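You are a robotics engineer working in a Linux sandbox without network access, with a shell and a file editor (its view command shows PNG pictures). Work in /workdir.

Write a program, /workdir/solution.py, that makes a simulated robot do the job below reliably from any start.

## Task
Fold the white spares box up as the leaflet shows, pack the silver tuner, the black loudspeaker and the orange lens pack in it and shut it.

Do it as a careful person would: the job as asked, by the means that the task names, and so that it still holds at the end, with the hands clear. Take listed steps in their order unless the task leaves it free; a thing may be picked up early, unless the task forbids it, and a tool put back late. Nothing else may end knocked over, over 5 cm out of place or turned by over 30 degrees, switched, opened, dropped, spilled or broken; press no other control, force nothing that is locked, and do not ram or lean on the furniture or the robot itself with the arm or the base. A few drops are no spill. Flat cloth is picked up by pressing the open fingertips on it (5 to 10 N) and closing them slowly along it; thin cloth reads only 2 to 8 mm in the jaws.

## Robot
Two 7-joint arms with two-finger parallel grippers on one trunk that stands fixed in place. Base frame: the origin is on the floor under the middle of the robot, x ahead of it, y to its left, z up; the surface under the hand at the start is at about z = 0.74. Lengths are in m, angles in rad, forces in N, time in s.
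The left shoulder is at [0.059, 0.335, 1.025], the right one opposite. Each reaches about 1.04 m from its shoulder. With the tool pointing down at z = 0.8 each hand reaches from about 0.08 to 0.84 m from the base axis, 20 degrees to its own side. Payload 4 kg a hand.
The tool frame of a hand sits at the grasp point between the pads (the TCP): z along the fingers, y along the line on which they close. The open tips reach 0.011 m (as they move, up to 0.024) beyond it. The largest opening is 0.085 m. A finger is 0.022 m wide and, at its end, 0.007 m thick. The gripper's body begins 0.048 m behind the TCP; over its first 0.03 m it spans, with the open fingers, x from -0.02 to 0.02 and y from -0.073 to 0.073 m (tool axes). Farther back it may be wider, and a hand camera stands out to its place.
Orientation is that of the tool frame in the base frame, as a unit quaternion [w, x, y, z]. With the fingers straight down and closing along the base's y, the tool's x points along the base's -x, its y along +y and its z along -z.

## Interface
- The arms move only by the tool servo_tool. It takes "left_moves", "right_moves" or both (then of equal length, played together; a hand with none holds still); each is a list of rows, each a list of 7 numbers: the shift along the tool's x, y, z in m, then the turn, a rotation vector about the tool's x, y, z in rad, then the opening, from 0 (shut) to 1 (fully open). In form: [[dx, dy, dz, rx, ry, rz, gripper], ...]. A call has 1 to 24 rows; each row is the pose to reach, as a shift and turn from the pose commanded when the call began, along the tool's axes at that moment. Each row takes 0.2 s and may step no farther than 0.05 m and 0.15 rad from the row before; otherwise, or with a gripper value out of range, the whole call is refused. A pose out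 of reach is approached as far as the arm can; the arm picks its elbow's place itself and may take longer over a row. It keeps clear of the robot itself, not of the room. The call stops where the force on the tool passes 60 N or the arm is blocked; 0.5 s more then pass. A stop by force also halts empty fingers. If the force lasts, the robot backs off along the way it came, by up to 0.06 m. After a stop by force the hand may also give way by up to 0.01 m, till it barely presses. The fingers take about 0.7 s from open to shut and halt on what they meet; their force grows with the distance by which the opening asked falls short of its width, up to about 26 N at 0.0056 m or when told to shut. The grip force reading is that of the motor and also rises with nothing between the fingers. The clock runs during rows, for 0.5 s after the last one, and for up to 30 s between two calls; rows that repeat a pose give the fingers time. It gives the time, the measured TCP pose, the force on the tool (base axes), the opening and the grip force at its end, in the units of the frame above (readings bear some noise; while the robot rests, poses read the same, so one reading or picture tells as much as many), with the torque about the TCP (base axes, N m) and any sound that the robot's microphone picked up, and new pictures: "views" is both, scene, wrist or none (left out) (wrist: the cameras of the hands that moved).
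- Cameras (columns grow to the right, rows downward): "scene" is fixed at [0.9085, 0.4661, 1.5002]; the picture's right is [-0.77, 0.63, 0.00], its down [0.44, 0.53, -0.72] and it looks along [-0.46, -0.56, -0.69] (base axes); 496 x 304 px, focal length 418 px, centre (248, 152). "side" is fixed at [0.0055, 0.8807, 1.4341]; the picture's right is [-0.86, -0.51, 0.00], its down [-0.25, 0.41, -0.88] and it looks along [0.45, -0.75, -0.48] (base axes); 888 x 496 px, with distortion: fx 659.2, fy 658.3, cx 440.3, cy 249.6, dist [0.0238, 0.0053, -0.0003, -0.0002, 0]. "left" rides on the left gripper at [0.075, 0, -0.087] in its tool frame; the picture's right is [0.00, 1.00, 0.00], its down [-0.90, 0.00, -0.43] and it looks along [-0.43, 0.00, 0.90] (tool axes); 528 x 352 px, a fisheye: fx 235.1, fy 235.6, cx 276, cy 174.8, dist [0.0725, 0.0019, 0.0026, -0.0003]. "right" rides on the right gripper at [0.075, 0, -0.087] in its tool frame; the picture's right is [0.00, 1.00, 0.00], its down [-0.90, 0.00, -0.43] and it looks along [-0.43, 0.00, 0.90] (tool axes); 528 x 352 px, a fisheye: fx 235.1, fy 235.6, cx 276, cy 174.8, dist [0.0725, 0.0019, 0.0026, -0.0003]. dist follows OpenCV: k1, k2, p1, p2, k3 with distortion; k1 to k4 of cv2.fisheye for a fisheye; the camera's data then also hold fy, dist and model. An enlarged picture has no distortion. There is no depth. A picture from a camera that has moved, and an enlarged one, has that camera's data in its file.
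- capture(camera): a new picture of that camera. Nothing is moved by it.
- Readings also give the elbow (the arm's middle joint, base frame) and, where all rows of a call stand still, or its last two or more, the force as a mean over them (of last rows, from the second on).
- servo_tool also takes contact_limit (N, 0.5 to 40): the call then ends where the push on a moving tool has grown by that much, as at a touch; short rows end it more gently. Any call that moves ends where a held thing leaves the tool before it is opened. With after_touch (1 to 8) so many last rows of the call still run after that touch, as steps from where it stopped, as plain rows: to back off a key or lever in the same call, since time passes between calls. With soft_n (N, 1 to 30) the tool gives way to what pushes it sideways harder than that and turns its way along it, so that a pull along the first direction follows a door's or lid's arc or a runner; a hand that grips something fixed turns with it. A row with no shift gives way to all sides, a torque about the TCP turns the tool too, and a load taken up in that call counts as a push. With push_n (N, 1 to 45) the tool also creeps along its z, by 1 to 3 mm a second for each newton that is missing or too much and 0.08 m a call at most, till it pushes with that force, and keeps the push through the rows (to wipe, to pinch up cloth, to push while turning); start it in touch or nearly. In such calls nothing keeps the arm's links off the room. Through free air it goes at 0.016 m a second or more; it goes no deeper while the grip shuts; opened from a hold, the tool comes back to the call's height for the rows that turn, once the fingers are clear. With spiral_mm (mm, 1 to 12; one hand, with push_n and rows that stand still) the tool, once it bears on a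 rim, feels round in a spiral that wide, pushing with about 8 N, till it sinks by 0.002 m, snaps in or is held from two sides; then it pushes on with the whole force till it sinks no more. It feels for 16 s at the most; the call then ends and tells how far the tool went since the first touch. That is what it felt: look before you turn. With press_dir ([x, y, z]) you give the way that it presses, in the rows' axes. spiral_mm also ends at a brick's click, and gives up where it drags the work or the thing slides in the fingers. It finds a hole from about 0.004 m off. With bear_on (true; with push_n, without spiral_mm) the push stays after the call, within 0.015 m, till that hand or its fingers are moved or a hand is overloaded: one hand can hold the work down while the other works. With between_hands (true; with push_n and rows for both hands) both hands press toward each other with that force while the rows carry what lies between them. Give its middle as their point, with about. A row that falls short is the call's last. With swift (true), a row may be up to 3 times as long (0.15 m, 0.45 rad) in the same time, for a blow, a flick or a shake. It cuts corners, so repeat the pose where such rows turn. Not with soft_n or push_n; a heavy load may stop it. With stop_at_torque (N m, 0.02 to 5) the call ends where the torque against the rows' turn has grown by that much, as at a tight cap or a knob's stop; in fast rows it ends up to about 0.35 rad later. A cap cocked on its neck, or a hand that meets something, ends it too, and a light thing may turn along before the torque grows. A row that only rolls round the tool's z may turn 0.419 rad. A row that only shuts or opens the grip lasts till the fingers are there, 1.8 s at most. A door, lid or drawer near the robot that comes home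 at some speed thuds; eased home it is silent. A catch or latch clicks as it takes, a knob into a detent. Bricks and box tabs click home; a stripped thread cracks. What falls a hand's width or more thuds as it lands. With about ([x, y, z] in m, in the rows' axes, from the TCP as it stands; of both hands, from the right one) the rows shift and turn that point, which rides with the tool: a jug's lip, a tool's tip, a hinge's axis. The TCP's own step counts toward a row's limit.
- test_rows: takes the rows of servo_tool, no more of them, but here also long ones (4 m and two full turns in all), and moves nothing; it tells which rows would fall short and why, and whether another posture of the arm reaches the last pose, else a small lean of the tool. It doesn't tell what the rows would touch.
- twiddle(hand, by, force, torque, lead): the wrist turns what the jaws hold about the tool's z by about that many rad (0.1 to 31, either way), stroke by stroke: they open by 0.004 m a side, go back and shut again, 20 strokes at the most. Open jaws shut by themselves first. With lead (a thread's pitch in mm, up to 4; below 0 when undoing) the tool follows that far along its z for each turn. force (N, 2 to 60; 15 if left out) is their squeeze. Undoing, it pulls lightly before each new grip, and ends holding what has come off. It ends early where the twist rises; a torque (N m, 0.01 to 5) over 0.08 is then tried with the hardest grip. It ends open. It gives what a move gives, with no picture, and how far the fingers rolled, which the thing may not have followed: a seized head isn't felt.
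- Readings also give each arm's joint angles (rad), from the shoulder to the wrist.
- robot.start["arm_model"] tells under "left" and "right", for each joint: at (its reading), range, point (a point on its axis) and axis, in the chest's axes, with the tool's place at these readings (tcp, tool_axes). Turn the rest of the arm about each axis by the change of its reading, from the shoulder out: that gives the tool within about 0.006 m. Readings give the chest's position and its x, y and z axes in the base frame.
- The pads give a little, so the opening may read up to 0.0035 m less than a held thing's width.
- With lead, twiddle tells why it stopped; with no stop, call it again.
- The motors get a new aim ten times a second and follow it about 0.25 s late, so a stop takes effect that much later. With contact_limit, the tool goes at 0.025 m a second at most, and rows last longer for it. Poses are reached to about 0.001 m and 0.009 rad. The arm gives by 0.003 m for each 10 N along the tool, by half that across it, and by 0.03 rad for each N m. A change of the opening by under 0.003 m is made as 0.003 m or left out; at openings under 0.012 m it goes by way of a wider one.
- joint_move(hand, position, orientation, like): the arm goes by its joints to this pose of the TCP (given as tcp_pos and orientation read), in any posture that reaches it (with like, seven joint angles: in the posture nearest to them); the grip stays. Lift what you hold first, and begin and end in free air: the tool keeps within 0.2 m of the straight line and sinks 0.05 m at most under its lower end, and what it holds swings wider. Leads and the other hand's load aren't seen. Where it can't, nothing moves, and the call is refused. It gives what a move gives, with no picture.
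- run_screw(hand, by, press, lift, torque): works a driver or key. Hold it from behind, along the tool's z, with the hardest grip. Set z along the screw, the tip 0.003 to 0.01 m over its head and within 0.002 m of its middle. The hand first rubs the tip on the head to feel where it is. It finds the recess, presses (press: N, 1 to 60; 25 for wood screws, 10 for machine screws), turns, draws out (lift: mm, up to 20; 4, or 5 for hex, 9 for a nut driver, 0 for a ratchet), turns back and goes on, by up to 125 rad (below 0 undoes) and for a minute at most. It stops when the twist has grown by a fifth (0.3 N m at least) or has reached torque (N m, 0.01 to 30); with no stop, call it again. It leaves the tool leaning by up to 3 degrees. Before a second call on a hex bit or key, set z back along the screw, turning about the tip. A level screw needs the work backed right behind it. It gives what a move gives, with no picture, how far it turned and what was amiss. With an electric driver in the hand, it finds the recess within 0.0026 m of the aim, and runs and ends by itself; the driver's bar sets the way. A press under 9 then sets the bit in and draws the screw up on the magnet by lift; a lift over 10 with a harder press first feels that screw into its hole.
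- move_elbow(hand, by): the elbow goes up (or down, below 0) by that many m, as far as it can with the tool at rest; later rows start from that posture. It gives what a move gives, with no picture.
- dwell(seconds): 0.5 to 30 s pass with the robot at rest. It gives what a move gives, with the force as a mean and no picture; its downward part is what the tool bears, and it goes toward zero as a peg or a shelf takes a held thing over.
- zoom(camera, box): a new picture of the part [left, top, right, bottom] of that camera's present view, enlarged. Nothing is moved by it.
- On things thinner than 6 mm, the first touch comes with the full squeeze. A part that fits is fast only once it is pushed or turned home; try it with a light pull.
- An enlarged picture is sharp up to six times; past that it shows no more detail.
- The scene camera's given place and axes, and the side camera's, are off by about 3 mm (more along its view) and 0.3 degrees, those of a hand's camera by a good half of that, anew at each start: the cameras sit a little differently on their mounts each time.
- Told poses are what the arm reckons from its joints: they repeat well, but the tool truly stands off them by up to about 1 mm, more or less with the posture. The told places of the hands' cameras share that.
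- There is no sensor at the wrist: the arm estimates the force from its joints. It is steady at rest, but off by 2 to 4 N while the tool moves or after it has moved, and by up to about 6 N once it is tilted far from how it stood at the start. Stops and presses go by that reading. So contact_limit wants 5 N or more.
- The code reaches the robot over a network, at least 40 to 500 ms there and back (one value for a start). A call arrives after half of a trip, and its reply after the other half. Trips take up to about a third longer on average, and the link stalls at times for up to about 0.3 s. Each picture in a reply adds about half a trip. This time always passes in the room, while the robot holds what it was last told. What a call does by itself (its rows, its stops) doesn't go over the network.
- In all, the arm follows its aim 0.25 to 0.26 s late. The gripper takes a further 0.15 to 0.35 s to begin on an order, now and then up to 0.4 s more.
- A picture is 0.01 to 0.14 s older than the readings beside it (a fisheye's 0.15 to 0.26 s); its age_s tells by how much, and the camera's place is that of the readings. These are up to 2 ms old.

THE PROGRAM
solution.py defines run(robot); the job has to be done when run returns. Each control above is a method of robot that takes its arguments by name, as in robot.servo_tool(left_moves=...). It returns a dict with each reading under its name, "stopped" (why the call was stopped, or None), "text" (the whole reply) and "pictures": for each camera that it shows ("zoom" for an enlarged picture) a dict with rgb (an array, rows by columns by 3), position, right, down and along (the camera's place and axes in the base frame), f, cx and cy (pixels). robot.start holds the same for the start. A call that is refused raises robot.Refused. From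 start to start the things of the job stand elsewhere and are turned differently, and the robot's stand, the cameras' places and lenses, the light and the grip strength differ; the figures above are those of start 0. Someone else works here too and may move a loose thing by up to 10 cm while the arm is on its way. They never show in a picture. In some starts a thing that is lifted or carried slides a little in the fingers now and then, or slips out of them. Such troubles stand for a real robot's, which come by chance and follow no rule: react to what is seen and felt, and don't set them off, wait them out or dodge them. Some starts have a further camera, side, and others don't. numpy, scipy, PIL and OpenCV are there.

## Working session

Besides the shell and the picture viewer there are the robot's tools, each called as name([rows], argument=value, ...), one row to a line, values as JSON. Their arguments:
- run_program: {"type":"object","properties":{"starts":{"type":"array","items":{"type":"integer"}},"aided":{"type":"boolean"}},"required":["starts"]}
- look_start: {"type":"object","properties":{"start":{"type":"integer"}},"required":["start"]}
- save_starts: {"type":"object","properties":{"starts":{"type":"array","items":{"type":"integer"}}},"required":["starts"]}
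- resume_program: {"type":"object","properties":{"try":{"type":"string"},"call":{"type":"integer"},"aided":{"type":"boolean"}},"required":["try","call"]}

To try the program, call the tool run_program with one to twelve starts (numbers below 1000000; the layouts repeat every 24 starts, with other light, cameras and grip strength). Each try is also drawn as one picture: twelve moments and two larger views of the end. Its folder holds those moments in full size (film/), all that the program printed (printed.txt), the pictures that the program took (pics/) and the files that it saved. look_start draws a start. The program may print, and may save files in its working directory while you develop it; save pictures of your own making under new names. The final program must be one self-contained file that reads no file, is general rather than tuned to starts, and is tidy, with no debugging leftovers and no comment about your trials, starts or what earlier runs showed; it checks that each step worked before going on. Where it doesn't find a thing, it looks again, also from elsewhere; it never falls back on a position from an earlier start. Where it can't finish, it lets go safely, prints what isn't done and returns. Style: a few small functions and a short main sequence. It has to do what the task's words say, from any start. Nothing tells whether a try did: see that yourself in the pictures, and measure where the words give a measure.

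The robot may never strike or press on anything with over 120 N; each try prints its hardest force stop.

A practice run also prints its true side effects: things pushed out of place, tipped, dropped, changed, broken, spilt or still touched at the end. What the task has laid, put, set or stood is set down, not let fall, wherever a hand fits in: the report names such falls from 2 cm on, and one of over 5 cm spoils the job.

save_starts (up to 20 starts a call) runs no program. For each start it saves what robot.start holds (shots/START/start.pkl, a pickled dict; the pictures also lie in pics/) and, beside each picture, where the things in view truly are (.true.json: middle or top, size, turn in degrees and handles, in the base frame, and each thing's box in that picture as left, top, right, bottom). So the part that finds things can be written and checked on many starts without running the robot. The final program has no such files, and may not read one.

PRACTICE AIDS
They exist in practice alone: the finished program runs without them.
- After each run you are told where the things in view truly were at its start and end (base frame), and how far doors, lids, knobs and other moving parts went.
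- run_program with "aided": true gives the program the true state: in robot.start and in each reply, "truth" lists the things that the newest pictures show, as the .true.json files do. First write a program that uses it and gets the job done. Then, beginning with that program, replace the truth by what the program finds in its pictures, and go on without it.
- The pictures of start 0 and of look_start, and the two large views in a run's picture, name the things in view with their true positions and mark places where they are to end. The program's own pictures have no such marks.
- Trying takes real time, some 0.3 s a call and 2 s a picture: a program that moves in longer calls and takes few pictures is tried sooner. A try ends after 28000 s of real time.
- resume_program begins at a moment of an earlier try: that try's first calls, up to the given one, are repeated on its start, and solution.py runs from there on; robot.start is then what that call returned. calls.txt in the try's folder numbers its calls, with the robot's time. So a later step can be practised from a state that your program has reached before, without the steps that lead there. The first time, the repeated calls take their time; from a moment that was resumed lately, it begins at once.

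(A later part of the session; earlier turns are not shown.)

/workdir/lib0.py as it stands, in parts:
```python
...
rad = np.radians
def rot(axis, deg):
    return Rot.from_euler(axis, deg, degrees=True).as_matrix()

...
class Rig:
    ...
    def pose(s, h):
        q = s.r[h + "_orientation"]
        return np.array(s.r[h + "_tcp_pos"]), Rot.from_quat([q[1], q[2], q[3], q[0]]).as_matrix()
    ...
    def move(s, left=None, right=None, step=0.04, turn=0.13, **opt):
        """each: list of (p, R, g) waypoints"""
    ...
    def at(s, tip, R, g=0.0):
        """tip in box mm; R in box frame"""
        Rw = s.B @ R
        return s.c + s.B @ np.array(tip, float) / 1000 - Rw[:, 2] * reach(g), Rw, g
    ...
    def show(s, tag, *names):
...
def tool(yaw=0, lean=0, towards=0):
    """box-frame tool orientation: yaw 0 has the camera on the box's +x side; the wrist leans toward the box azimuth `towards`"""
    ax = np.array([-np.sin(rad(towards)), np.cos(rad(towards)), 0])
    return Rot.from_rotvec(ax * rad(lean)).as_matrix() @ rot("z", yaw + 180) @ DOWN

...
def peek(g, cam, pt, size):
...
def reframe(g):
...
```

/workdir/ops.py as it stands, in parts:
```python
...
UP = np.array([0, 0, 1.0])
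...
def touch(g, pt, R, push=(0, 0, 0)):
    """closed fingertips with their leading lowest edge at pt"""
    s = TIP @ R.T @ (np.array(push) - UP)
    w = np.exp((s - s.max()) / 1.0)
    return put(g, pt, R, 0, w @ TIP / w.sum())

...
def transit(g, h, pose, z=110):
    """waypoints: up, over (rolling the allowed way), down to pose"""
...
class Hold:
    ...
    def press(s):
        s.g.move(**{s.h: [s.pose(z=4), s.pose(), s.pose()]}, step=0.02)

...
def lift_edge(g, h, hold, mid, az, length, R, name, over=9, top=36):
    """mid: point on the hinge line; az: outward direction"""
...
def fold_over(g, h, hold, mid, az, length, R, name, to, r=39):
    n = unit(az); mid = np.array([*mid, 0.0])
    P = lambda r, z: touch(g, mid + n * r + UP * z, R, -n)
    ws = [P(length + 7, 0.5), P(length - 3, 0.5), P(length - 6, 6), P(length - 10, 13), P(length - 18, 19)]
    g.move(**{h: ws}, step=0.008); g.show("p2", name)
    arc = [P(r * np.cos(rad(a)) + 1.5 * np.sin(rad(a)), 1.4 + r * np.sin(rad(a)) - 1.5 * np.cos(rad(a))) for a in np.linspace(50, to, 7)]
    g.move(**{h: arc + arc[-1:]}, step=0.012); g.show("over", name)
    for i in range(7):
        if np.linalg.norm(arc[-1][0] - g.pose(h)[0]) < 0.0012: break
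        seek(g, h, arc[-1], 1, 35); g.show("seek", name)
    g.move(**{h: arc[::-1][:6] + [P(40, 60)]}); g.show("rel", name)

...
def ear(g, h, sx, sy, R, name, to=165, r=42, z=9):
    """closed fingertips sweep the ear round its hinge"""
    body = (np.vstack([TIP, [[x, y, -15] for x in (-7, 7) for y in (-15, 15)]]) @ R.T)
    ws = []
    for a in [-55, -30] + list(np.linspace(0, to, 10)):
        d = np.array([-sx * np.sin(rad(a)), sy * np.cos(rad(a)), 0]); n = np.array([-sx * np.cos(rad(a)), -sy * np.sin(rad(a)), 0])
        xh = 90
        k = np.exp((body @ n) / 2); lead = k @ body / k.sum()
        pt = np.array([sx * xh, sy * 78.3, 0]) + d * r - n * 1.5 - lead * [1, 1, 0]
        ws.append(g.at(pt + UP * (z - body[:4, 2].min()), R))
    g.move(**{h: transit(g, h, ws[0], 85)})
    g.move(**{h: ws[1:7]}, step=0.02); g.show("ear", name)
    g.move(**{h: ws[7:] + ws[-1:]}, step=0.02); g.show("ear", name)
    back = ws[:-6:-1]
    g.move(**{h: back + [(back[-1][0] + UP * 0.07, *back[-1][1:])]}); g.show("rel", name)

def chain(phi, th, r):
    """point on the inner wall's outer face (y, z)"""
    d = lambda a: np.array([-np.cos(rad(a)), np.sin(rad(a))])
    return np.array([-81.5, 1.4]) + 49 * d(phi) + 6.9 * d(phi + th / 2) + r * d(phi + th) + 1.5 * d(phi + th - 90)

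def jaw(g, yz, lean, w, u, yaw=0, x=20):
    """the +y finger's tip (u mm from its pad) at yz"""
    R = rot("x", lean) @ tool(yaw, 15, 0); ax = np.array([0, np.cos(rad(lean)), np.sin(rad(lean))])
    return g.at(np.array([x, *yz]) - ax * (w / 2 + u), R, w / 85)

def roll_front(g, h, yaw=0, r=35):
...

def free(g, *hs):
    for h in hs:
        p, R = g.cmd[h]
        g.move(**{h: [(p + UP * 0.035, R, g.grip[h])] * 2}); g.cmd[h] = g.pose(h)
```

```bash
cd /workdir; grep -h -E "^\[" runs/027_start0/printed.txt | cut -c1-230 | head -12; echo; grep -h -E "^\[" runs/028_start0/printed.txt | cut -c1-230 | head -24
python3 - <<'E'
import re
s=open('ops.py').read()
s=s.replace("""g.move(**{h: ws}, step=0.008); g.show("p2", name)
""","""g.move(**{h: ws}, step=0.008); g.show("p2", name); reframe(g)
""")
s=s.replace("for a in [-55, -30] + list","for a in [-75, -40] + list")
open('ops.py','w').write(s)
E
cat > e.py <<'E'
def run(robot):
    g = Rig(robot); reframe(g)
    H = Hold(g, "right", (-25, 15), 110, -70); R = tool(0, 8, -90)
    g.move(right=transit(g, "right", H.pose(z=20)), left=transit(g, "left", touch(g, [146, 0, 20], R, (-1, 0, 0))))
    H.press(); reframe(g)
    lift_edge(g, "left", H, (86.5, 0), 0, 49.2, R, "right side"); reframe(g)
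    fold_over(g, "left", H, (86.5, 0), 0, 49.2, R, "right side", 161)
    H2 = Hold(g, "left", (15, -25), -80, 100); R = tool(180, 8, 90); reframe(g)
    g.move(right=[H.pose(z=10), H.pose(z=90)])
    g.move(left=transit(g, "left", H2.pose(z=20)), right=transit(g, "right", touch(g, [-146, 0, 20], R, (1, 0, 0))))
    H2.press(); g.show("hold"); reframe(g)
    lift_edge(g, "right", H2, (-86.5, 0), 180, 49.2, R, "left side"); reframe(g)
    fold_over(g, "right", H2, (-86.5, 0), 180, 49.2, R, "left side", 161); reframe(g)
    ear(g, "right", -1, 1, tool(-180, 8, 90), "left back ear"); reframe(g)
    ear(g, "right", 1, 1, tool(0, 8, 90), "right back ear"); reframe(g)
    g.move(left=[H2.pose(z=10), H2.pose(z=90)]); reframe(g)
    H = Hold(g, "right", (0, 35), 90, -270, lean=15)
    g.move(left=transit(g, "left", g.at([0, -170, 100], tool(0, 15, -90))))
    g.move(right=transit(g, "right", H.pose(z=20))); H.press(); g.show("hold"); reframe(g)
    ear(g, "left", 1, -1, tool(0, 8, -90), "right front ear"); reframe(g)
    ear(g, "left", -1, -1, tool(0, 30, -90), "left front ear"); reframe(g)
    g.move(right=[H.pose(z=10), H.pose(z=20)]); g.show("end")
E
cat lib0.py ops.py e.py > solution.py; cat tools/pr.sh
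```

```text
[5] 120s in: L[-1.2, -194.4, -0.4] F[4, -12, 7] R[-0.8, 29.4, 4.5] F[9, 2, 34] box[-1, 0, 1] y-179 t0 LFE=82 RBE=87 LBE=87 RS=80 LS=74 RFE=90 
[6] 123s up: L[-1.7, -173.1, 53.0] F[1, -5, 1] R[-1.3, 30.3, 4.4] F[8, 3, 34] box[-2, 0, 1] y-179 t0 FW=13 WT=26 IW=14 
[7] 127s raise: L[-0.3, -58.6, 68.4] F[0, 0, -2] R[-1.7, 30.2, 4.4] F[8, 3, 34] box[-2, 0, 1] y-179 t0 FW=0 WT=6 IW=-2 
[8] 129s rel: L[1.2, -180.9, 69.7] F[0, 1, -1] R[-1.8, 30.2, 4.4] F[8, 3, 34] box[-2, 0, 1] y-179 t0 
[10] 135s raise: L[0.3, -91.6, 63.0] F[-1, -1, -1] R[-1.9, 30.3, 4.4] F[7, 2, 34] box[-2, 0, 1] y-179 t0 
[11] 137s roll70 w46/46 0.0: L[0.2, -63.7, 55.8] F[-2, -1, -2] R[-2.0, 30.3, 4.4] F[7, 2, 34] box[-2, 0, 1] y-179 t0 
[12] 138s roll90 w48/49 0.1: L[0.2, -61.9, 43.7] F[-2, 0, -1] R[-2.0, 30.3, 4.4] F[7, 2, 33] box[-2, 0, 1] y-179 t0 
[14] 140s roll110 w44/45 0.1: L[-0.5, -62.3, 34.4] F[-1, -1, -1] R[-2.1, 30.3, 4.5] F[7, 2, 33] box[-2, 0, 1] y-179 t0 
[15] 141s roll130 w36/37 0.0: L[-0.3, -65.1, 26.8] F[0, 1, -1] R[-2.1, 30.3, 4.4] F[7, 2, 33] box[-2, 0, 1] y-179 t0 
[17] 142s roll150 w27/27 0.1: L[-0.4, -69.6, 20.1] F[0, 0, -1] R[-2.3, 30.2, 4.5] F[7, 2, 33] box[-2, 0, 1] y-179 t0 
[18] 144s roll168 w17/17 0.0: L[0.0, -74.3, 16.7] F[1, 1, 0] R[-2.2, 30.2, 4.5] F[7, 2, 33] box[-2, 0, 1] y-179 t0 
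[19] 145s roll180 w9/10 0.0: L[0.5, -78.1, 15.6] F[0, 1, 0] R[-2.3, 30.2, 4.5] F[7, 2, 33] box[-2, 0, 1] y-179 t0 

[5] 121s in: L[-0.8, -194.0, -0.5] F[4, -13, 7] R[-0.4, 29.2, 4.6] F[10, 3, 36] box[-2, 0, 1] y-179 t0 LFE=82 RBE=87 LBE=87 RS=80 LS=74 RFE=90 
[6] 124s up: L[-1.4, -166.5, 49.0] F[0, -4, 2] R[-1.1, 29.8, 4.3] F[9, 3, 36] box[-2, 1, 1] y-179 t0 FW=2 WT=46 IW=15 
[7] 126s raise: L[0.4, -93.7, 36.0] F[1, 1, 1] R[-1.2, 29.8, 4.3] F[9, 3, 35] box[-2, 1, 1] y-179 t0 LFE=84 FW=-0 WT=132 IW=10 
[8] 128s rel: L[1.0, -186.1, 45.3] F[1, 1, -1] R[-1.3, 29.8, 4.3] F[9, 3, 36] box[-2, 1, 1] y-179 t0 LFE=82 WT=67 IW=1 
[10] 134s raise: L[0.0, -91.6, 63.6] F[-2, -1, 0] R[-1.6, 29.6, 4.4] F[8, 3, 35] box[-3, 1, 1] y-179 t0 FW=2 WT=106 IW=4 
[11] 136s roll70 w46/46 0.6: L[0.2, -64.0, 56.7] F[-1, -3, 0] R[-1.6, 29.6, 4.4] F[8, 3, 35] box[-3, 1, 1] y-178 t0 LFE=85 FW=6 WT=130 IW=7 
[12] 137s roll90 w48/49 0.0: L[-0.3, -62.0, 45.0] F[-1, 0, 1] R[-1.7, 29.5, 4.4] F[8, 3, 35] box[-3, 1, 1] y-178 t0 LFE=88 FW=-0 WT=142 
[14] 139s roll110 w44/44 0.1: L[-0.1, -62.7, 35.4] F[-1, 0, 2] R[-1.7, 29.6, 4.4] F[8, 2, 36] box[-3, 1, 1] y-178 t0 LFE=91 WT=147 
[15] 140s roll130 w36/37 0.1: L[-0.2, -64.9, 27.9] F[0, 0, 1] R[-1.8, 29.6, 4.4] F[8, 2, 36] box[-3, 1, 1] y-178 t0 LFE=93 WT=150 RFE=93 
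[17] 141s roll150 w27/27 0.0: L[-0.1, -69.9, 21.1] F[0, 0, 2] R[-1.8, 29.6, 4.4] F[8, 2, 36] box[-3, 1, 1] y-178 t0 LFE=96 WT=154 RFE=96 
[18] 143s roll168 w17/17 0.8: L[0.3, -74.7, 17.4] F[0, -2, 2] R[-1.8, 29.6, 4.4] F[7, 2, 36] box[-3, 1, 1] y-178 t0 LFE=98 WT=157 RFE=98 
[19] 144s roll180 w9/9 0.0: L[0.4, -77.5, 16.3] F[1, 0, 2] R[-1.9, 29.6, 4.4] F[8, 2, 36] box[-3, 1, 1] y-178 t0 
[20] 146s shut 3.6: L[0.2, -78.4, 16.4] F[1, -1, 2] R[-1.9, 29.6, 4.4] F[7, 2, 36] box[-3, 1, 1] y-178 t0 
[22] 148s open: L[0.3, -78.1, 96.4] F[0, 0, -1] R[-2.0, 29.6, 4.4] F[8, 2, 36] box[-3, 1, 1] y-178 t0 LFE=82 WT=93 IW=1 RFE=90 
[23] 149s end: L[-0.1, -77.7, 96.3] F[0, 0, -1] R[0.0, 29.0, 22.4] F[-1, -2, 0] box[-2, 1, 1] y-178 t0 
#!/bin/bash
# pr.sh [n-lines from the top]  prints the newest run's log, shortened
d=$(ls -d /workdir/runs/* | tail -1); head -${1:-100} $d/printed.txt | sed 's/, /,/g' | cut -c1-${2:-210}
```

run_program(starts=[0], aided=true)

```text
start 0: the program ran to its end; ended at 116 s after 55 calls; force stops 0; side effects: none; picture: runs/033_start0/film.png
truly, at the start (base frame, m): white spares box middle [0.559, -0.215, 0.741], turned -179.0 degrees; silver tuner middle [0.513, 0.183, 0.748], turned 106.0 degrees; white spares box inside top [0.559, -0.217, 0.743], turned -179.0 degrees; black loudspeaker middle [0.691, 0.078, 0.749], turned -34.0 degrees; orange lens pack middle [0.531, 0.071, 0.75], turned 28.0 degrees; white spares box right back ear middle [0.45, -0.323, 0.741], turned to 0.0 degrees (shut 90.0, open 0.0); white spares box right side middle [0.448, -0.217, 0.741], turned to 0.0 degrees (shut 90.0, open 0.0); white spares box back wall middle [0.561, -0.321, 0.741], turned to -0.0 degrees (shut 90.0, open 0.0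); white spares box right lid wing middle [0.462, -0.428, 0.741], turned to 0.0 degrees (shut 90.0, open 0.0); black panel frame middle [0.516, 0.365, 0.744], turned -90.0 degrees; white spares box lid middle [0.563, -0.422, 0.741], turned to 0.0 degrees (shut 90.0, open 0.0); white spares box right front ear middle [0.446, -0.11, 0.741], turned to -0.0 degrees (shut 90.0, open 0.0); white spares box front wall middle [0.557, -0.109, 0.741], turned to -0.0 degrees (shut 90.0, open 0.0); white spares box left back ear middle [0.672, -0.319, 0.741], turned to 0.0 degrees (shut 90.0, open 0.0); white spares box left side middle [0.67, -0.213, 0.741], turned to 0.0 degrees (shut 90.0, open 0.0); small diffuser middle [0.696, 0.355, 0.761], turned -90.0 degrees
truly, at the end (base frame, m): white spares box middle [0.571, -0.219, 0.741], turned -178.0 degrees; silver tuner middle [0.513, 0.183, 0.748], turned 106.0 degrees; white spares box inside top [0.571, -0.221, 0.743], turned -178.0 degrees; black loudspeaker middle [0.691, 0.078, 0.749], turned -34.0 degrees; orange lens pack middle [0.531, 0.071, 0.75], turned 28.0 degrees; white spares box left front ear middle [0.628, -0.14, 0.769], turned to 90.3 degrees (shut 90.0, open 0.0); white spares box left back ear middle [0.634, -0.296, 0.768], turned to 88.7 degrees (shut 90.0, open 0.0); white spares box right back ear middle [0.512, -0.3, 0.768], turned to 87.3 degrees (shut 90.0, open 0.0); white spares box back wall middle [0.574, -0.326, 0.742], turned to 0.2 degrees (shut 90.0, open 0.0); white spares box left side middle [0.66, -0.217, 0.766], turned to 84.6 degrees (shut 90.0, open 0.0); white spares box right side middle [0.482, -0.222, 0.766], turned to 85.5 degrees (shut 90.0, open 0.0); white spares box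 front wall middle [0.568, -0.113, 0.742], turned to 0.0 degrees (shut 90.0, open 0.0); white spares box wall top middle [0.567, -0.085, 0.742], turned to -0.0 degrees (shut 90.0, open 0.0); white spares box right front ear middle [0.509, -0.142, 0.768], turned to 88.6 degrees (shut 90.0, open 0.0); white spares box inner wall middle [0.566, -0.058, 0.742], turned to -0.0 degrees (shut 90.0, open 0.0); white spares box lid middle [0.576, -0.427, 0.742], turned to -0.2 degrees (shut 90.0, open 0.0)
truly, parts that move: white spares box right back ear turns from 90 (shut) to 0 (open) degrees: 0 at the start, -77 to 168.7 on the way, 87.3 at the end; white spares box right side turns from 90 (shut) to 0 (open) degrees: 0 at the start, 0 to 160.6 on the way, 85.5 at the end; white spares box back wall turns from 90 (shut) to 0 (open) degrees: -0 at the start, -0 to 0.3 on the way, 0.2 at the end; white spares box right lid wing turns from 90 (shut) to 0 (open) degrees: 0 at the start, 0 to 0 on the way, 0 at the end; white spares box lid turns from 90 (shut) to 0 (open) degrees: 0 at the start, -0.3 to 0 on the way, -0.2 at the end; white spares box right front ear turns from 90 (shut) to 0 (open) degrees: -0 at the start, -77 to 169.8 on the way, 88.6 at the end; white spares box front wall turns from 90 (shut) to 0 (open) degrees: -0 at the start, -0 to 0.1 on the way, 0 at the end; white spares box left back ear turns from 90 (shut) to 0 (open) degrees: 0 at the start, -77.9 to 170.4 on the way, 88.7 at the end
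[2, -3, 22] R[-64.3, -5.0, 23.0] F[-7, 0, 20] box[0, 0, 1] y-179 t0 LBE=-29 LS=148 LFE=-29 
[25] 49s seek: L[12.4, -16.8, 9.3] F[2, -3, 22] R[-60.5, -5.1, 15.2] F[-5, 1, 24] box[0, 0, 1] y-179 t0 LBE=-76 LS=161 LFE=-76 
[26] 50s seek: L[12.4, -16.8, 9.3] F[2, -3, 22] R[-60.5, -5.1, 15.1] F[-4, 1, 23] box[0, 0, 1] y-179 t0 LBE=-78 LS=161 LFE=-78 
[27] 51s seek: L[12.4, -16.8, 9.3] F[2, -3, 22] R[-60.5, -5.1, 15.1] F[-5, 1, 21] box[0, 0, 1] y-179 t0 LS=161 
[28] 52s seek: L[12.4, -16.7, 9.3] F[2, -3, 22] R[-60.5, -5.1, 15.2] F[-3, 1, 20] box[0, 0, 1] y-179 t0 LS=161 
[29] 53s seek: L[12.4, -16.7, 9.3] F[2, -3, 22] R[-60.6, -5.1, 15.3] F[-2, 2, 19] box[0, 0, 1] y-179 t0 LS=160 
[30] 54s seek: L[12.4, -16.7, 9.3] F[2, -3, 22] R[-60.7, -5.1, 15.4] F[-1, 1, 18] box[0, 0, 1] y-179 t0 LS=160 
[31] 56s rel: L[12.4, -16.6, 9.3] F[2, -2, 22] R[-137.6, -6.1, 61.3] F[-1, 0, -1] box[0, 0, 1] y-179 t0 LBE=-43 LS=93 LFE=-43 
[33] 60s ear: L[12.5, -16.5, 9.3] F[2, -3, 22] R[-56.6, 104.3, 10.5] F[-2, -1, 1] box[-1, 0, 1] y-179 t0 LBE=69 
[34] 62s ear: L[12.5, -16.5, 9.3] F[2, -3, 22] R[-68.1, 44.4, 10.3] F[0, 1, -1] box[-1, 0, 1] y-179 t0 LBE=170 LS=88 
[35] 64s rel: L[12.4, -16.4, 9.3] F[2, -3, 22] R[-47.7, 91.1, 79.3] F[-1, 2, 1] box[-1, 0, 1] y-179 t0 LBE=89 
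[38] 75s ear: L[12.4, -16.2, 9.3] F[1, -2, 21] R[55.4, 104.2, 9.8] F[0, 2, -1] box[0, 0, 1] y-179 t0 RBE=71 
[39] 76s ear: L[12.4, -16.2, 9.3] F[1, -2, 22] R[66.7, 44.0, 10.0] F[-3, 0, 1] box[0, 0, 1] y-179 t0 RBE=169 RS=87 
[40] 78s rel: L[12.4, -16.2, 9.3] F[1, -2, 21] R[47.0, 90.9, 80.2] F[-2, 0, -1] box[0, 0, 1] y-179 t0 RBE=87 
[46] 96s hold: L[0.7, -170.0, 100.7] F[-1, 1, -1] R[-0.5, 23.8, 4.5] F[10, 1, 35] box[-1, -1, 1] y-179 t0 
[48] 101s ear: L[57.4, -104.3, 10.7] F[0, 0, -1] R[-0.4, 24.3, 4.5] F[8, 0, 34] box[-1, 0, 1] y-179 t0 RS=89 RFE=68 
[49] 103s ear: L[68.1, -44.8, 11.0] F[-1, 0, -2] R[-0.6, 24.3, 4.5] F[8, 0, 34] box[-1, 0, 1] y-179 t0 RS=86 RFE=170 
[50] 106s rel: L[47.9, -90.9, 80.3] F[0, 2, -1] R[-0.8, 24.3, 4.5] F[8, 0, 34] box[-1, 0, 1] y-179 t0 RFE=89 
[52] 111s ear: L[-59.0, -97.9, 12.4] F[-1, -1, -3] R[-0.3, 24.1, 4.3] F[7, 0, 34] box[-1, 0, 1] y-178 t0 LFE=69 
[53] 113s ear: L[-67.6, -42.1, 13.6] F[0, 0, -2] R[-0.5, 24.1, 4.3] F[7, 0, 34] box[-1, 0, 1] y-178 t0 LS=85 LFE=169 
[54] 115s rel: L[-46.6, -84.4, 83.1] F[-1, 0, -2] R[-0.6, 24.1, 4.3] F[7, 0, 33] box[-1, 0, 1] y-178 t0 LFE=90 
[55] 116s end: L[-47.3, -84.4, 82.3] F[-1, 0, -1] R[-0.1, 24.6, 22.8] F[-1, 0, 0] box[0, 0, 1] y-178 t0
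```

```bash
cd /workdir
cat > e.py <<'E'
def run(robot):
    g = Rig(robot); reframe(g)
    def S(t): g.show(t + " w%.1f f%.0f " % (g.r["left_gripper_width"] * 1000, g.r["left_grip_force"]) + str([g.T[n]["now"] for n in ("front wall", "wall top", "inner wall")]))
    H = Hold(g, "right", (0, 40), 90, -270, lean=15)
    g.move(right=[H.pose(z=20)]); H.press(); reframe(g)
    roll_front(g, "left")
    g.move(left=[jaw(g, (-73, 12), 0, 10.2, 0)] * 3); S("pinch")
    p, R = g.cmd["left"]
    g.move(left=[(p, R, 0.6)] * 4); S("open")
    peek(g, "left", [0, -75, 10], 200)
E
cat lib0.py ops.py e.py > solution.py
```

```text
(no output)
```

resume_program(try="033_start0", call=55, aided=true)

```text
start 0: the program ran to its end; ended at 152 s after 20 calls; force stops 0; side effects: sb box is still touched; sb box inner is still touched; picture: runs/034_start0/film.png
truly, at the start (base frame, m): white spares box middle [0.559, -0.215, 0.741], turned -179.0 degrees; silver tuner middle [0.513, 0.183, 0.748], turned 106.0 degrees; white spares box inside top [0.559, -0.217, 0.743], turned -179.0 degrees; black loudspeaker middle [0.691, 0.078, 0.749], turned -34.0 degrees; orange lens pack middle [0.531, 0.071, 0.75], turned 28.0 degrees; white spares box right back ear middle [0.45, -0.323, 0.741], turned to 0.0 degrees (shut 90.0, open 0.0); white spares box right side middle [0.448, -0.217, 0.741], turned to 0.0 degrees (shut 90.0, open 0.0); white spares box back wall middle [0.561, -0.321, 0.741], turned to -0.0 degrees (shut 90.0, open 0.0); white spares box right lid wing middle [0.462, -0.428, 0.741], turned to 0.0 degrees (shut 90.0, open 0.0); black panel frame middle [0.516, 0.365, 0.744], turned -90.0 degrees; white spares box lid middle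 [0.563, -0.422, 0.741], turned to 0.0 degrees (shut 90.0, open 0.0); white spares box right front ear middle [0.446, -0.11, 0.741], turned to -0.0 degrees (shut 90.0, open 0.0); white spares box front wall middle [0.557, -0.109, 0.741], turned to -0.0 degrees (shut 90.0, open 0.0); white spares box left back ear middle [0.672, -0.319, 0.741], turned to 0.0 degrees (shut 90.0, open 0.0); white spares box left side middle [0.67, -0.213, 0.741], turned to 0.0 degrees (shut 90.0, open 0.0); small diffuser middle [0.696, 0.355, 0.761], turned -90.0 degrees
truly, at the end (base frame, m): white spares box middle [0.574, -0.22, 0.741], turned -178.0 degrees; silver tuner middle [0.513, 0.183, 0.748], turned 106.0 degrees; white spares box inside top [0.574, -0.222, 0.743], turned -178.0 degrees; black loudspeaker middle [0.691, 0.078, 0.749], turned -34.0 degrees; orange lens pack middle [0.531, 0.071, 0.75], turned 28.0 degrees; white spares box wall top middle [0.571, -0.139, 0.791], turned to 86.6 degrees (shut 90.0, open 0.0); white spares box inner wall middle [0.572, -0.161, 0.775], turned to 47.2 degrees (shut 90.0, open 0.0); white spares box right front ear middle [0.514, -0.143, 0.766], turned to 89.4 degrees (shut 90.0, open 0.0); white spares box front wall middle [0.571, -0.137, 0.766], turned to 86.7 degrees (shut 90.0, open 0.0); white spares box left back ear middle [0.635, -0.297, 0.766], turned to 88.7 degrees (shut 90.0, open 0.0); white spares box right back ear middle [0.517, -0.301, 0.766], turned to 87.3 degrees (shut 90.0, open 0.0); white spares box back wall middle [0.576, -0.326, 0.742], turned to 0.3 degrees (shut 90.0, open 0.0); white spares box left front ear middle [0.628, -0.14, 0.766], turned to 89.4 degrees (shut 90.0, open 0.0); white spares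 box left side middle [0.66, -0.218, 0.766], turned to 90.4 degrees (shut 90.0, open 0.0); white spares box right side middle [0.487, -0.222, 0.766], turned to 90.4 degrees (shut 90.0, open 0.0); white spares box lid middle [0.579, -0.427, 0.742], turned to -0.3 degrees (shut 90.0, open 0.0)
truly, parts that move: white spares box right back ear turns from 90 (shut) to 0 (open) degrees: 0 at the start, -77 to 168.7 on the way, 87.3 at the end; white spares box right side turns from 90 (shut) to 0 (open) degrees: 0 at the start, 0 to 160.6 on the way, 90.4 at the end; white spares box back wall turns from 90 (shut) to 0 (open) degrees: -0 at the start, -0 to 0.3 on the way, 0.3 at the end; white spares box right lid wing turns from 90 (shut) to 0 (open) degrees: 0 at the start, 0 to 0 on the way, 0 at the end; white spares box lid turns from 90 (shut) to 0 (open) degrees: 0 at the start, -0.3 to 0 on the way, -0.3 at the end; white spares box right front ear turns from 90 (shut) to 0 (open) degrees: -0 at the start, -77 to 169.8 on the way, 89.4 at the end; white spares box front wall turns from 90 (shut) to 0 (open) degrees: -0 at the start, -0.2 to 90 on the way, 86.7 at the end; white spares box left back ear turns from 90 (shut) to 0 (open) degrees: 0 at the start, -77.9 to 170.4 on the way, 88.7 at the end
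[4] 125s in: L[0.1, -193.9, -0.4] F[3, -12, 4] R[-1.4, 28.9, 4.7] F[7, 2, 32] box[-1, 0, 1] y-178 t0 LFE=90 LBE=89 RBE=87 LS=85 RS=86 RFE=89 
[5] 128s up: L[-1.8, -157.2, 48.8] F[3, -7, 12] R[-2.4, 29.8, 4.4] F[6, 2, 31] box[-2, 1, 1] y-179 t0 WT=53 IW=22 
[6] 129s rel: L[0.8, -205.8, 25.4] F[0, 1, -1] R[-2.5, 29.8, 4.4] F[6, 3, 32] box[-2, 1, 1] y-179 t0 WT=23 IW=7 
[8] 134s lift: L[19.5, -154.0, 53.4] F[-1, -2, -2] R[-2.7, 29.8, 4.4] F[6, 2, 32] box[-2, 1, 1] y-178 t0 FW=22 WT=48 IW=16 
[9] 136s raise: L[20.5, -93.7, 64.3] F[-3, -1, -1] R[-2.7, 29.8, 4.4] F[6, 2, 31] box[-2, 1, 1] y-178 t0 FW=62 WT=59 
[10] 139s roll-53 w39/39.3 0.3: L[20.3, -69.3, 61.2] F[-3, -2, 4] R[-2.8, 29.7, 4.4] F[6, 2, 31] box[-2, 1, 1] y-178 t0 FW=88 WT=50 IW=13 
[11] 140s roll-49 w41/42.9 1.2: L[20.5, -66.5, 49.2] F[-3, 0, 2] R[-2.8, 29.7, 4.4] F[6, 2, 32] box[-2, 1, 1] y-178 t0 LFE=94 WT=65 RFE=93 IW=17 
[12] 141s roll-48 w39/39.3 1.3: L[20.7, -64.6, 41.5] F[-2, 1, 3] R[-2.9, 29.7, 4.4] F[6, 2, 32] box[-2, 1, 1] y-178 t0 LS=88 RS=88 WT=82 IW=18 
[13] 142s roll-50 w35/35.6 0.7: L[20.9, -65.4, 34.4] F[-1, 0, 5] R[-2.9, 29.7, 4.4] F[6, 2, 32] box[-2, 1, 1] y-178 t0 LFE=92 LS=90 RS=90 FW=90 WT=98 IW=20 
[14] 144s roll-56 w28/26.8 2.2: L[20.8, -67.7, 28.1] F[0, 2, 7] R[-2.9, 29.7, 4.4] F[5, 2, 31] box[-2, 1, 1] y-178 t0 WT=98 IW=42 
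[15] 145s roll-65 w18/20.3 6.1: L[21.0, -71.0, 23.7] F[-1, 3, 7] R[-3.1, 29.8, 4.5] F[5, 2, 32] box[-2, 1, 1] y-178 t0 LFE=91 WT=98 RFE=91 IW=60 
[16] 147s roll-70 w13/20.0 23.8: L[21.1, -71.3, 23.7] F[0, 4, 10] R[-3.1, 29.7, 4.5] F[5, 2, 31] box[-2, 1, 1] y-178 t0 WT=97 IW=61 
[17] 148s roll-72.5 w11/20.0 22.8: L[21.1, -71.6, 23.7] F[0, 5, 13] R[-3.1, 29.7, 4.5] F[5, 2, 31] box[-2, 1, 1] y-178 t0 WT=97 IW=62 
[18] 149s pinch w20.0 f23 [88.7, 96.9, 62.2]: L[21.0, -71.7, 23.7] F[0, 6, 12] R[-3.1, 29.7, 4.5] F[5, 2, 31] box[-2, 1, 1] y-178 t0 
[19] 152s open w52.0 f1 [86.7, 86.7, 47.2]: L[22.5, -71.3, 27.5] F[2, 3, 0] R[-3.2, 29.7, 4.5] F[5, 2, 31] box[-3, 1, 1] y-178 t0 FW=87 WT=87 IW=47
```

```bash
cd /workdir
python3 - <<'E'
s=open('ops.py').read()
a=s.index('def jaw'); b=s.index('def free')
s=s[:a]+'''def jaw(g, yz, lean, w, u, yaw=0, x=0):
    """the +y finger's tip (u mm from its pad) at yz"""
    R = rot("x", lean) @ tool(yaw, 0, 0); ax = np.array([0, np.cos(rad(lean)), np.sin(rad(lean))])
    return g.at(np.array([x, *yz]) - ax * (w / 2 + u), R, max(w, 0) / 85)

def roll_front(g, h, yaw=0, r=40):
    R = tool(90)
    P = lambda p: touch(g, [0, *p], R, (0, 1, 0))
    g.move(**{h: transit(g, h, P((-194, 15)), 60)})
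    g.move(**{h: [P((-192, 6)), P((-190, -1.5)), P((-173.5, -2)), P((-173.5, -2))]}, step=0.008); g.show("in")
    g.move(**{h: [P((-172.5, 14)), P((-168, 26)), P((-160, 36)), P((-150, 40)), P((-143, 40))]}, step=0.006); g.show("up")
    g.move(**{h: [P((-170, 25)), P((-195, 25))]}); g.show("rel")
    J = lambda p, w=52: jaw(g, p, 35, w, 5, yaw)
    g.move(**{h: [J((-192, 12), 0)]})
    g.move(**{h: [J((-174, 12), 0), J((-166, 36), 0), J((-153, 58), 20), J((-130, 73))]}, step=0.01); g.show("lift")
    ws = [J(chain(90 * t, 70 * t, r - 4)) for t in (0.55, 0.65, 0.75, 0.85)]
    g.move(**{h: ws + ws[-1:]}, step=0.015); g.show("raise")
    path = [(-75 + r * np.sin(rad(d)) + 1.4 * np.cos(rad(d)), 51.5 - r * np.cos(rad(d)) + 1.4 * np.sin(rad(d)), lean) for d, r, lean in ((135, 36, 35), (110, 36, 30), (90, 37, 24), (70, 38, 16), (55, 39, 10), (42, 41, 5), (32, 43, 2))]
    for y, z, lean in path + [(-51, 8, 0), (-60, 8, -2), (-68, 8, -4), (-73, 8, -5)]:
        w = (y + 83.2 + max(lean / 20, -lean * 0.6)) / np.cos(rad(lean))
        pose = jaw(g, (y, z), lean, w, 0, yaw)
        g.move(**{h: [pose, pose]}, step=0.005); g.show(f"roll{y:.0f} w{w:.0f}/{g.r[h + '_gripper_width'] * 1000:.1f} {g.r[h + '_grip_force']}", "wall top", "inner wall")

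'''+s[b:]
open('ops.py','w').write(s)
E
cat > e.py <<'E'
def run(robot):
    g = Rig(robot); reframe(g)
    def S(t): g.show(t + " w%.1f f%.0f " % (g.r["left_gripper_width"] * 1000, g.r["left_grip_force"]) + str([g.T[n]["now"] for n in ("front wall", "wall top", "inner wall")]))
    H = Hold(g, "right", (0, 40), 90, -270, lean=15)
    g.move(right=[H.pose(z=20)]); H.press(); reframe(g)
    roll_front(g, "left")
    for z in (8, 4, 0, -4):
        p, R, w = jaw(g, (-75, z), -5, 11, 0)
        g.move(left=[(p, R, 0)] * 3); S("pinch")
    p, R = g.pose("left")
    g.move(left=[(p + UP * 0.003, R, 0.6)] * 4); S("open")
    peek(g, "left", [0, -75, 10], 200)
E
cat lib0.py ops.py e.py > solution.py
```

```text
(no output)
```

resume_program(try="033_start0", call=55, aided=true)

```text
start 0: the program ran to its end; ended at 158 s after 27 calls; force stops 0; side effects: sb box is still touched; picture: runs/035_start0/film.png
truly, at the start (base frame, m): white spares box middle [0.559, -0.215, 0.741], turned -179.0 degrees; silver tuner middle [0.513, 0.183, 0.748], turned 106.0 degrees; white spares box inside top [0.559, -0.217, 0.743], turned -179.0 degrees; black loudspeaker middle [0.691, 0.078, 0.749], turned -34.0 degrees; orange lens pack middle [0.531, 0.071, 0.75], turned 28.0 degrees; white spares box right back ear middle [0.45, -0.323, 0.741], turned to 0.0 degrees (shut 90.0, open 0.0); white spares box right side middle [0.448, -0.217, 0.741], turned to 0.0 degrees (shut 90.0, open 0.0); white spares box back wall middle [0.561, -0.321, 0.741], turned to -0.0 degrees (shut 90.0, open 0.0); white spares box right lid wing middle [0.462, -0.428, 0.741], turned to 0.0 degrees (shut 90.0, open 0.0); black panel frame middle [0.516, 0.365, 0.744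], turned -90.0 degrees; white spares box lid middle [0.563, -0.422, 0.741], turned to 0.0 degrees (shut 90.0, open 0.0); white spares box right front ear middle [0.446, -0.11, 0.741], turned to -0.0 degrees (shut 90.0, open 0.0); white spares box front wall middle [0.557, -0.109, 0.741], turned to -0.0 degrees (shut 90.0, open 0.0); white spares box left back ear middle [0.672, -0.319, 0.741], turned to 0.0 degrees (shut 90.0, open 0.0); white spares box left side middle [0.67, -0.213, 0.741], turned to 0.0 degrees (shut 90.0, open 0.0); small diffuser middle [0.696, 0.355, 0.761], turned -90.0 degrees
truly, at the end (base frame, m): white spares box middle [0.575, -0.219, 0.741], turned -178.0 degrees; silver tuner middle [0.513, 0.183, 0.748], turned 106.0 degrees; white spares box inside top [0.575, -0.22, 0.743], turned -178.0 degrees; black loudspeaker middle [0.691, 0.078, 0.749], turned -34.0 degrees; orange lens pack middle [0.531, 0.071, 0.75], turned 28.0 degrees; white spares box inner wall middle [0.572, -0.144, 0.768], turned to 102.8 degrees (shut 90.0, open 0.0); white spares box front wall middle [0.572, -0.137, 0.766], turned to 89.6 degrees (shut 90.0, open 0.0); white spares box wall top middle [0.572, -0.14, 0.791], turned to 76.1 degrees (shut 90.0, open 0.0); white spares box right front ear middle [0.515, -0.142, 0.766], turned to 89.6 degrees (shut 90.0, open 0.0); white spares box left front ear middle [0.63, -0.139, 0.766], turned to 89.6 degrees (shut 90.0, open 0.0); white spares box left back ear middle [0.636, -0.296, 0.766], turned to 88.6 degrees (shut 90.0, open 0.0); white spares box right back ear middle [0.518, -0.3, 0.766], turned to 87.2 degrees (shut 90.0, open 0.0); white spares box back wall middle [0.578, -0.325, 0.742], turned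 to 0.3 degrees (shut 90.0, open 0.0); white spares box left side middle [0.661, -0.216, 0.766], turned to 90.0 degrees (shut 90.0, open 0.0); white spares box right side middle [0.488, -0.221, 0.766], turned to 90.0 degrees (shut 90.0, open 0.0); white spares box lid middle [0.58, -0.426, 0.742], turned to -0.3 degrees (shut 90.0, open 0.0)
truly, parts that move: white spares box right back ear turns from 90 (shut) to 0 (open) degrees: 0 at the start, 0 to 87.3 on the way, 87.2 at the end; white spares box right side turns from 90 (shut) to 0 (open) degrees: 0 at the start, 0 to 90 on the way, 90 at the end; white spares box back wall turns from 90 (shut) to 0 (open) degrees: -0 at the start, -0 to 0.3 on the way, 0.3 at the end; white spares box right lid wing turns from 90 (shut) to 0 (open) degrees: 0 at the start, 0 to 0 on the way, 0 at the end; white spares box lid turns from 90 (shut) to 0 (open) degrees: 0 at the start, -0.3 to 0 on the way, -0.3 at the end; white spares box right front ear turns from 90 (shut) to 0 (open) degrees: -0 at the start, -0 to 93.8 on the way, 89.6 at the end; white spares box front wall turns from 90 (shut) to 0 (open) degrees: -0 at the start, -0.2 to 90.5 on the way, 89.6 at the end; white spares box left back ear turns from 90 (shut) to 0 (open) degrees: 0 at the start, 0 to 88.7 on the way, 88.6 at the end
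33] box[-2, 1, 1] y-179 t0 WT=14 IW=18 
[8] 134s lift: L[0.6, -156.4, 56.2] F[0, -2, -3] R[-2.2, 29.8, 4.4] F[6, 2, 32] box[-2, 1, 1] y-179 t0 FW=24 WT=29 IW=34 
[9] 136s raise: L[0.1, -92.5, 66.1] F[-3, -2, 0] R[-2.2, 29.8, 4.4] F[6, 2, 32] box[-2, 1, 1] y-179 t0 FW=53 WT=40 IW=44 
[10] 138s roll-51 w42/42.9 0.8: L[0.1, -67.8, 70.2] F[-2, -2, 4] R[-2.3, 29.8, 4.4] F[6, 2, 32] box[-2, 1, 1] y-179 t0 FW=78 WT=34 IW=33 
[11] 140s roll-42 w50/50.4 1.4: L[0.8, -62.9, 56.6] F[-1, -1, 2] R[-2.3, 29.8, 4.4] F[6, 2, 32] box[-2, 1, 1] y-178 t0 FW=84 WT=38 IW=40 
[12] 141s roll-38 w51/50.4 1.3: L[0.9, -60.3, 45.9] F[-1, 1, 2] R[-2.3, 29.8, 4.4] F[5, 2, 32] box[-2, 1, 1] y-178 t0 WT=48 IW=46 
[13] 142s roll-39 w47/46.3 2.0: L[0.8, -60.4, 36.7] F[0, 0, 3] R[-2.4, 29.8, 4.4] F[6, 3, 32] box[-3, 1, 1] y-178 t0 FW=86 WT=61 IW=49 
   > slip
[15] 145s roll-42 w42/43.2 1.0: L[1.0, -63.0, 27.7] F[-1, 2, 2] R[-3.0, 30.8, 4.5] F[7, 5, 35] box[-3, 1, 1] y-178 t0 LFE=92 LS=87 RS=87 FW=89 WT=73 RFE=92 IW=51 
[16] 146s roll-47 w37/37.7 1.2: L[0.7, -65.8, 20.5] F[0, 1, 2] R[-3.1, 30.8, 4.5] F[6, 5, 35] box[-3, 1, 1] y-178 t0 LFE=90 WT=86 RFE=90 IW=52 
[17] 147s roll-51 w32/33.3 1.5: L[0.8, -67.1, 14.9] F[0, 2, 1] R[-3.1, 30.7, 4.5] F[6, 5, 35] box[-3, 1, 1] y-178 t0 LS=89 RS=89 WT=92 IW=56 
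[18] 148s roll-51 w32/33.3 0.4: L[0.8, -68.2, 8.5] F[0, 2, 3] R[-3.2, 30.7, 4.5] F[6, 5, 35] box[-3, 1, 1] y-178 t0 WT=96 IW=57 
[19] 149s roll-60 w24/26.8 7.7: L[1.1, -70.2, 6.4] F[-3, 10, 0] R[-3.3, 29.9, 4.5] F[6, 4, 36] box[-3, 1, 1] y-178 t0 WT=96 IW=63 
[20] 150s roll-68 w18/20.0 8.4: L[0.9, -74.9, 7.7] F[2, 7, 1] R[-3.4, 29.8, 4.5] F[5, 4, 36] box[-3, 0, 1] y-178 t0 WT=77 IW=92 
[21] 151s roll-73 w13/11.7 5.6: L[-0.1, -79.2, 8.3] F[-1, 6, 0] R[-3.9, 29.3, 4.4] F[4, 3, 35] box[-3, 0, 1] y-178 t0 WT=73 IW=107 
[22] 152s pinch w11.2 f24 [90.5, 73.8, 106.4]: L[-0.2, -78.7, 8.2] F[1, 5, 0] R[-4.0, 29.2, 4.4] F[4, 3, 35] box[-3, 0, 1] y-178 t0 FW=90 
[23] 154s pinch w11.2 f24 [90.5, 74.0, 106.2]: L[-0.3, -78.7, 8.1] F[0, 3, 5] R[-4.1, 29.2, 4.4] F[4, 3, 35] box[-3, 0, 1] y-178 t0 
[24] 155s pinch w11.2 f24 [90.5, 74.4, 105.8]: L[-0.3, -78.7, 8.0] F[2, 2, 10] R[-4.2, 29.1, 4.4] F[4, 3, 35] box[-3, 0, 1] y-178 t0 
[25] 156s pinch w11.2 f24 [90.5, 75.0, 105.3]: L[-0.6, -78.7, 7.9] F[6, 0, 14] R[-4.2, 29.1, 4.4] F[4, 3, 34] box[-4, 0, 1] y-178 t0 WT=75 IW=105 
[26] 158s open w51.5 f0 [89.6, 76.1, 102.8]: L[-0.0, -80.8, 12.8] F[1, 2, -1] R[-4.3, 29.1, 4.4] F[4, 3, 35] box[-4, 0, 1] y-178 t0 IW=103
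```

```bash
cd /workdir; cat > e.py <<'E'
def run(robot):
    g = Rig(robot); reframe(g)
    def S(t): g.show(t + str([g.T[n]["now"] for n in ("front wall", "wall top", "inner wall")]))
    p, R = g.pose("left")
    g.move(left=[(p + UP * 0.07, R, 0.6)]); free(g, "right"); reframe(g)
    R = tool(0)
    g.move(left=[touch(g, [0, -75, 65], R)] * 4); S("over")
    for z in (54, 50, 46, 42, 38, 34):
        r = g.move(left=[touch(g, [0, -75, z], R)] * 2); S("press")
    print(r["text"])
    g.move(left=[touch(g, [0, -75, 80], R)] * 2); S("off")
    peek(g, "right", [0, -75, 10], 200)
E
cat lib0.py ops.py e.py > solution.py
```

```text
(no output)
```

resume_program(try="035_start0", call=81, aided=true)

```text
start 0: the program ran to its end; ended at 170 s after 11 calls; force stops 0; side effects: none; picture: runs/036_start0/film.png
truly, at the start (base frame, m): white spares box middle [0.559, -0.215, 0.741], turned -179.0 degrees; silver tuner middle [0.513, 0.183, 0.748], turned 106.0 degrees; white spares box inside top [0.559, -0.217, 0.743], turned -179.0 degrees; black loudspeaker middle [0.691, 0.078, 0.749], turned -34.0 degrees; orange lens pack middle [0.531, 0.071, 0.75], turned 28.0 degrees; white spares box right back ear middle [0.45, -0.323, 0.741], turned to 0.0 degrees (shut 90.0, open 0.0); white spares box right side middle [0.448, -0.217, 0.741], turned to 0.0 degrees (shut 90.0, open 0.0); white spares box back wall middle [0.561, -0.321, 0.741], turned to -0.0 degrees (shut 90.0, open 0.0); white spares box right lid wing middle [0.462, -0.428, 0.741], turned to 0.0 degrees (shut 90.0, open 0.0); black panel frame middle [0.516, 0.365, 0.744], turned -90.0 degrees; white spares box lid middle [0.563, -0.422, 0.741], turned to 0.0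 degrees (shut 90.0, open 0.0); white spares box right front ear middle [0.446, -0.11, 0.741], turned to -0.0 degrees (shut 90.0, open 0.0); white spares box front wall middle [0.557, -0.109, 0.741], turned to -0.0 degrees (shut 90.0, open 0.0); white spares box left back ear middle [0.672, -0.319, 0.741], turned to 0.0 degrees (shut 90.0, open 0.0); white spares box left side middle [0.67, -0.213, 0.741], turned to 0.0 degrees (shut 90.0, open 0.0); small diffuser middle [0.696, 0.355, 0.761], turned -90.0 degrees
truly, at the end (base frame, m): white spares box middle [0.574, -0.218, 0.742], turned -178.0 degrees; silver tuner middle [0.513, 0.183, 0.748], turned 106.0 degrees; white spares box inside top [0.574, -0.22, 0.743], turned -178.0 degrees; black loudspeaker middle [0.691, 0.078, 0.749], turned -34.0 degrees; orange lens pack middle [0.531, 0.071, 0.75], turned 28.0 degrees; white spares box wall top middle [0.571, -0.14, 0.791], turned to 88.6 degrees (shut 90.0, open 0.0); white spares box right back ear middle [0.517, -0.3, 0.766], turned to 87.2 degrees (shut 90.0, open 0.0); white spares box left back ear middle [0.635, -0.296, 0.766], turned to 88.6 degrees (shut 90.0, open 0.0); white spares box inner wall middle [0.572, -0.144, 0.767], turned to 90.5 degrees (shut 90.0, open 0.0); white spares box front wall middle [0.571, -0.137, 0.766], turned to 89.4 degrees (shut 90.0, open 0.0); white spares box back wall middle [0.577, -0.325, 0.742], turned to -0.0 degrees (shut 90.0, open 0.0); white spares box right side middle [0.487, -0.221, 0.766], turned to 90.0 degrees (shut 90.0, open 0.0); white spares box right front ear middle [0.514, -0.142, 0.766], turned to 89.6 degrees (shut 90.0, open 0.0); white spares box left side middle [0.66, -0.216, 0.766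], turned to 90.0 degrees (shut 90.0, open 0.0); white spares box left front ear middle [0.629, -0.138, 0.766], turned to 89.6 degrees (shut 90.0, open 0.0); white spares box lid middle [0.58, -0.426, 0.742], turned to 0.0 degrees (shut 90.0, open 0.0)
truly, parts that move: white spares box right back ear turns from 90 (shut) to 0 (open) degrees: 0 at the start, 0 to 87.3 on the way, 87.2 at the end; white spares box right side turns from 90 (shut) to 0 (open) degrees: 0 at the start, 0 to 90 on the way, 90 at the end; white spares box back wall turns from 90 (shut) to 0 (open) degrees: -0 at the start, -0 to 0.3 on the way, -0 at the end; white spares box right lid wing turns from 90 (shut) to 0 (open) degrees: 0 at the start, 0 to 0 on the way, 0 at the end; white spares box lid turns from 90 (shut) to 0 (open) degrees: 0 at the start, -0.3 to 0 on the way, 0 at the end; white spares box right front ear turns from 90 (shut) to 0 (open) degrees: -0 at the start, -0 to 93.8 on the way, 89.6 at the end; white spares box front wall turns from 90 (shut) to 0 (open) degrees: -0 at the start, -0.2 to 90.5 on the way, 89.4 at the end; white spares box left back ear turns from 90 (shut) to 0 (open) degrees: 0 at the start, 0 to 88.7 on the way, 88.6 at the end
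[3] 163s over[89.6, 76.2, 102.7]: L[-0.0, -74.1, 65.3] F[0, 1, 0] R[2.6, 29.3, 19.4] F[-2, 0, 0] box[0, 0, 1] y-178 t0 IW=103 FW=90 WT=76 RFE=90 LFE=90 LBE=89 RBE=87 LS=90 RS=90 
[4] 164s press[89.6, 76.2, 102.7]: L[0.6, -75.0, 54.6] F[2, 1, -1] R[2.6, 29.3, 19.4] F[-2, 0, 0] box[0, 0, 1] y-178 t0 
[5] 164s press[89.5, 79.0, 100.0]: L[0.6, -74.3, 52.4] F[2, 0, 3] R[2.7, 29.3, 19.4] F[-2, 0, 0] box[0, 0, 1] y-178 t0 IW=100 WT=79 
   > heard: click, click
[6] 165s press[90.0, 80.7, 98.3]: L[0.7, -73.7, 51.9] F[2, -1, 8] R[2.7, 29.3, 19.5] F[-2, 0, 0] box[0, 0, 1] y-178 t0 IW=98 WT=81 
[7] 166s press[90.5, 80.8, 98.3]: L[0.5, -73.4, 51.7] F[2, 0, 11] R[2.8, 29.3, 19.6] F[-2, 0, 0] box[0, 0, 1] y-178 t0 
[8] 167s press[90.5, 82.5, 96.6]: L[0.5, -73.3, 51.5] F[4, -2, 16] R[2.9, 29.1, 19.6] F[-2, 0, 0] box[0, 0, 1] y-178 t0 IW=97 WT=82 
[9] 168s press[90.5, 88.5, 90.6]: L[0.4, -73.1, 51.0] F[5, -3, 21] R[3.0, 29.1, 19.7] F[-2, 0, 0] box[0, 0, 1] y-178 t0 IW=91 WT=88 
time: 168.3
left_tcp_pos: [0.5709, -0.1454, 0.8153]
left_orientation: [0.003, -0.013, 1.0, -0.004]
left_contact_force: [-5.3, 2.6, 20.6]
left_torque: [0.16, 0.3, 0.12]
left_gripper_width: 0.0
left_grip_force: 15.0
left_joint angles: [0.588, 1.244, -0.698, 0.588, 0.661, 1.424, 2.159]
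left_elbow: [0.394, 0.1149, 1.1629]
right_tcp_pos: [0.5716, -0.2542, 0.7832]
right_orientation: [-0.093, 0.711, -0.691, -0.094]
right_contact_force: [2.1, 0.1, -0.2]
right_torque: [0.09, 0.21, 0.04]
right_gripper_width: 0.0
right_grip_force: 18.5
right_joint angles: [-0.059, 0.81, -0.077, 1.602, -0.307, 0.761, -1.309]
right_elbow: [0.364, -0.3542, 1.3151]
left joints allow a turn about the tool's z of: [0.873, -5.411]
chest position: [-0.0007, 0.0003, 1.0248]
chest axes: [[1.0, 0.0, 0.0005], [0.0, 1.0, -0.0002], [-0.0005, 0.0002, 1.0]]
[10] 170s off[89.4, 88.6, 90.5]: L[0.8, -74.3, 80.4] F[0, 0, -1] R[2.6, 29.3, 19.4] F[-2, 0, -1] box[0, -1, 2] y-178 t0
```

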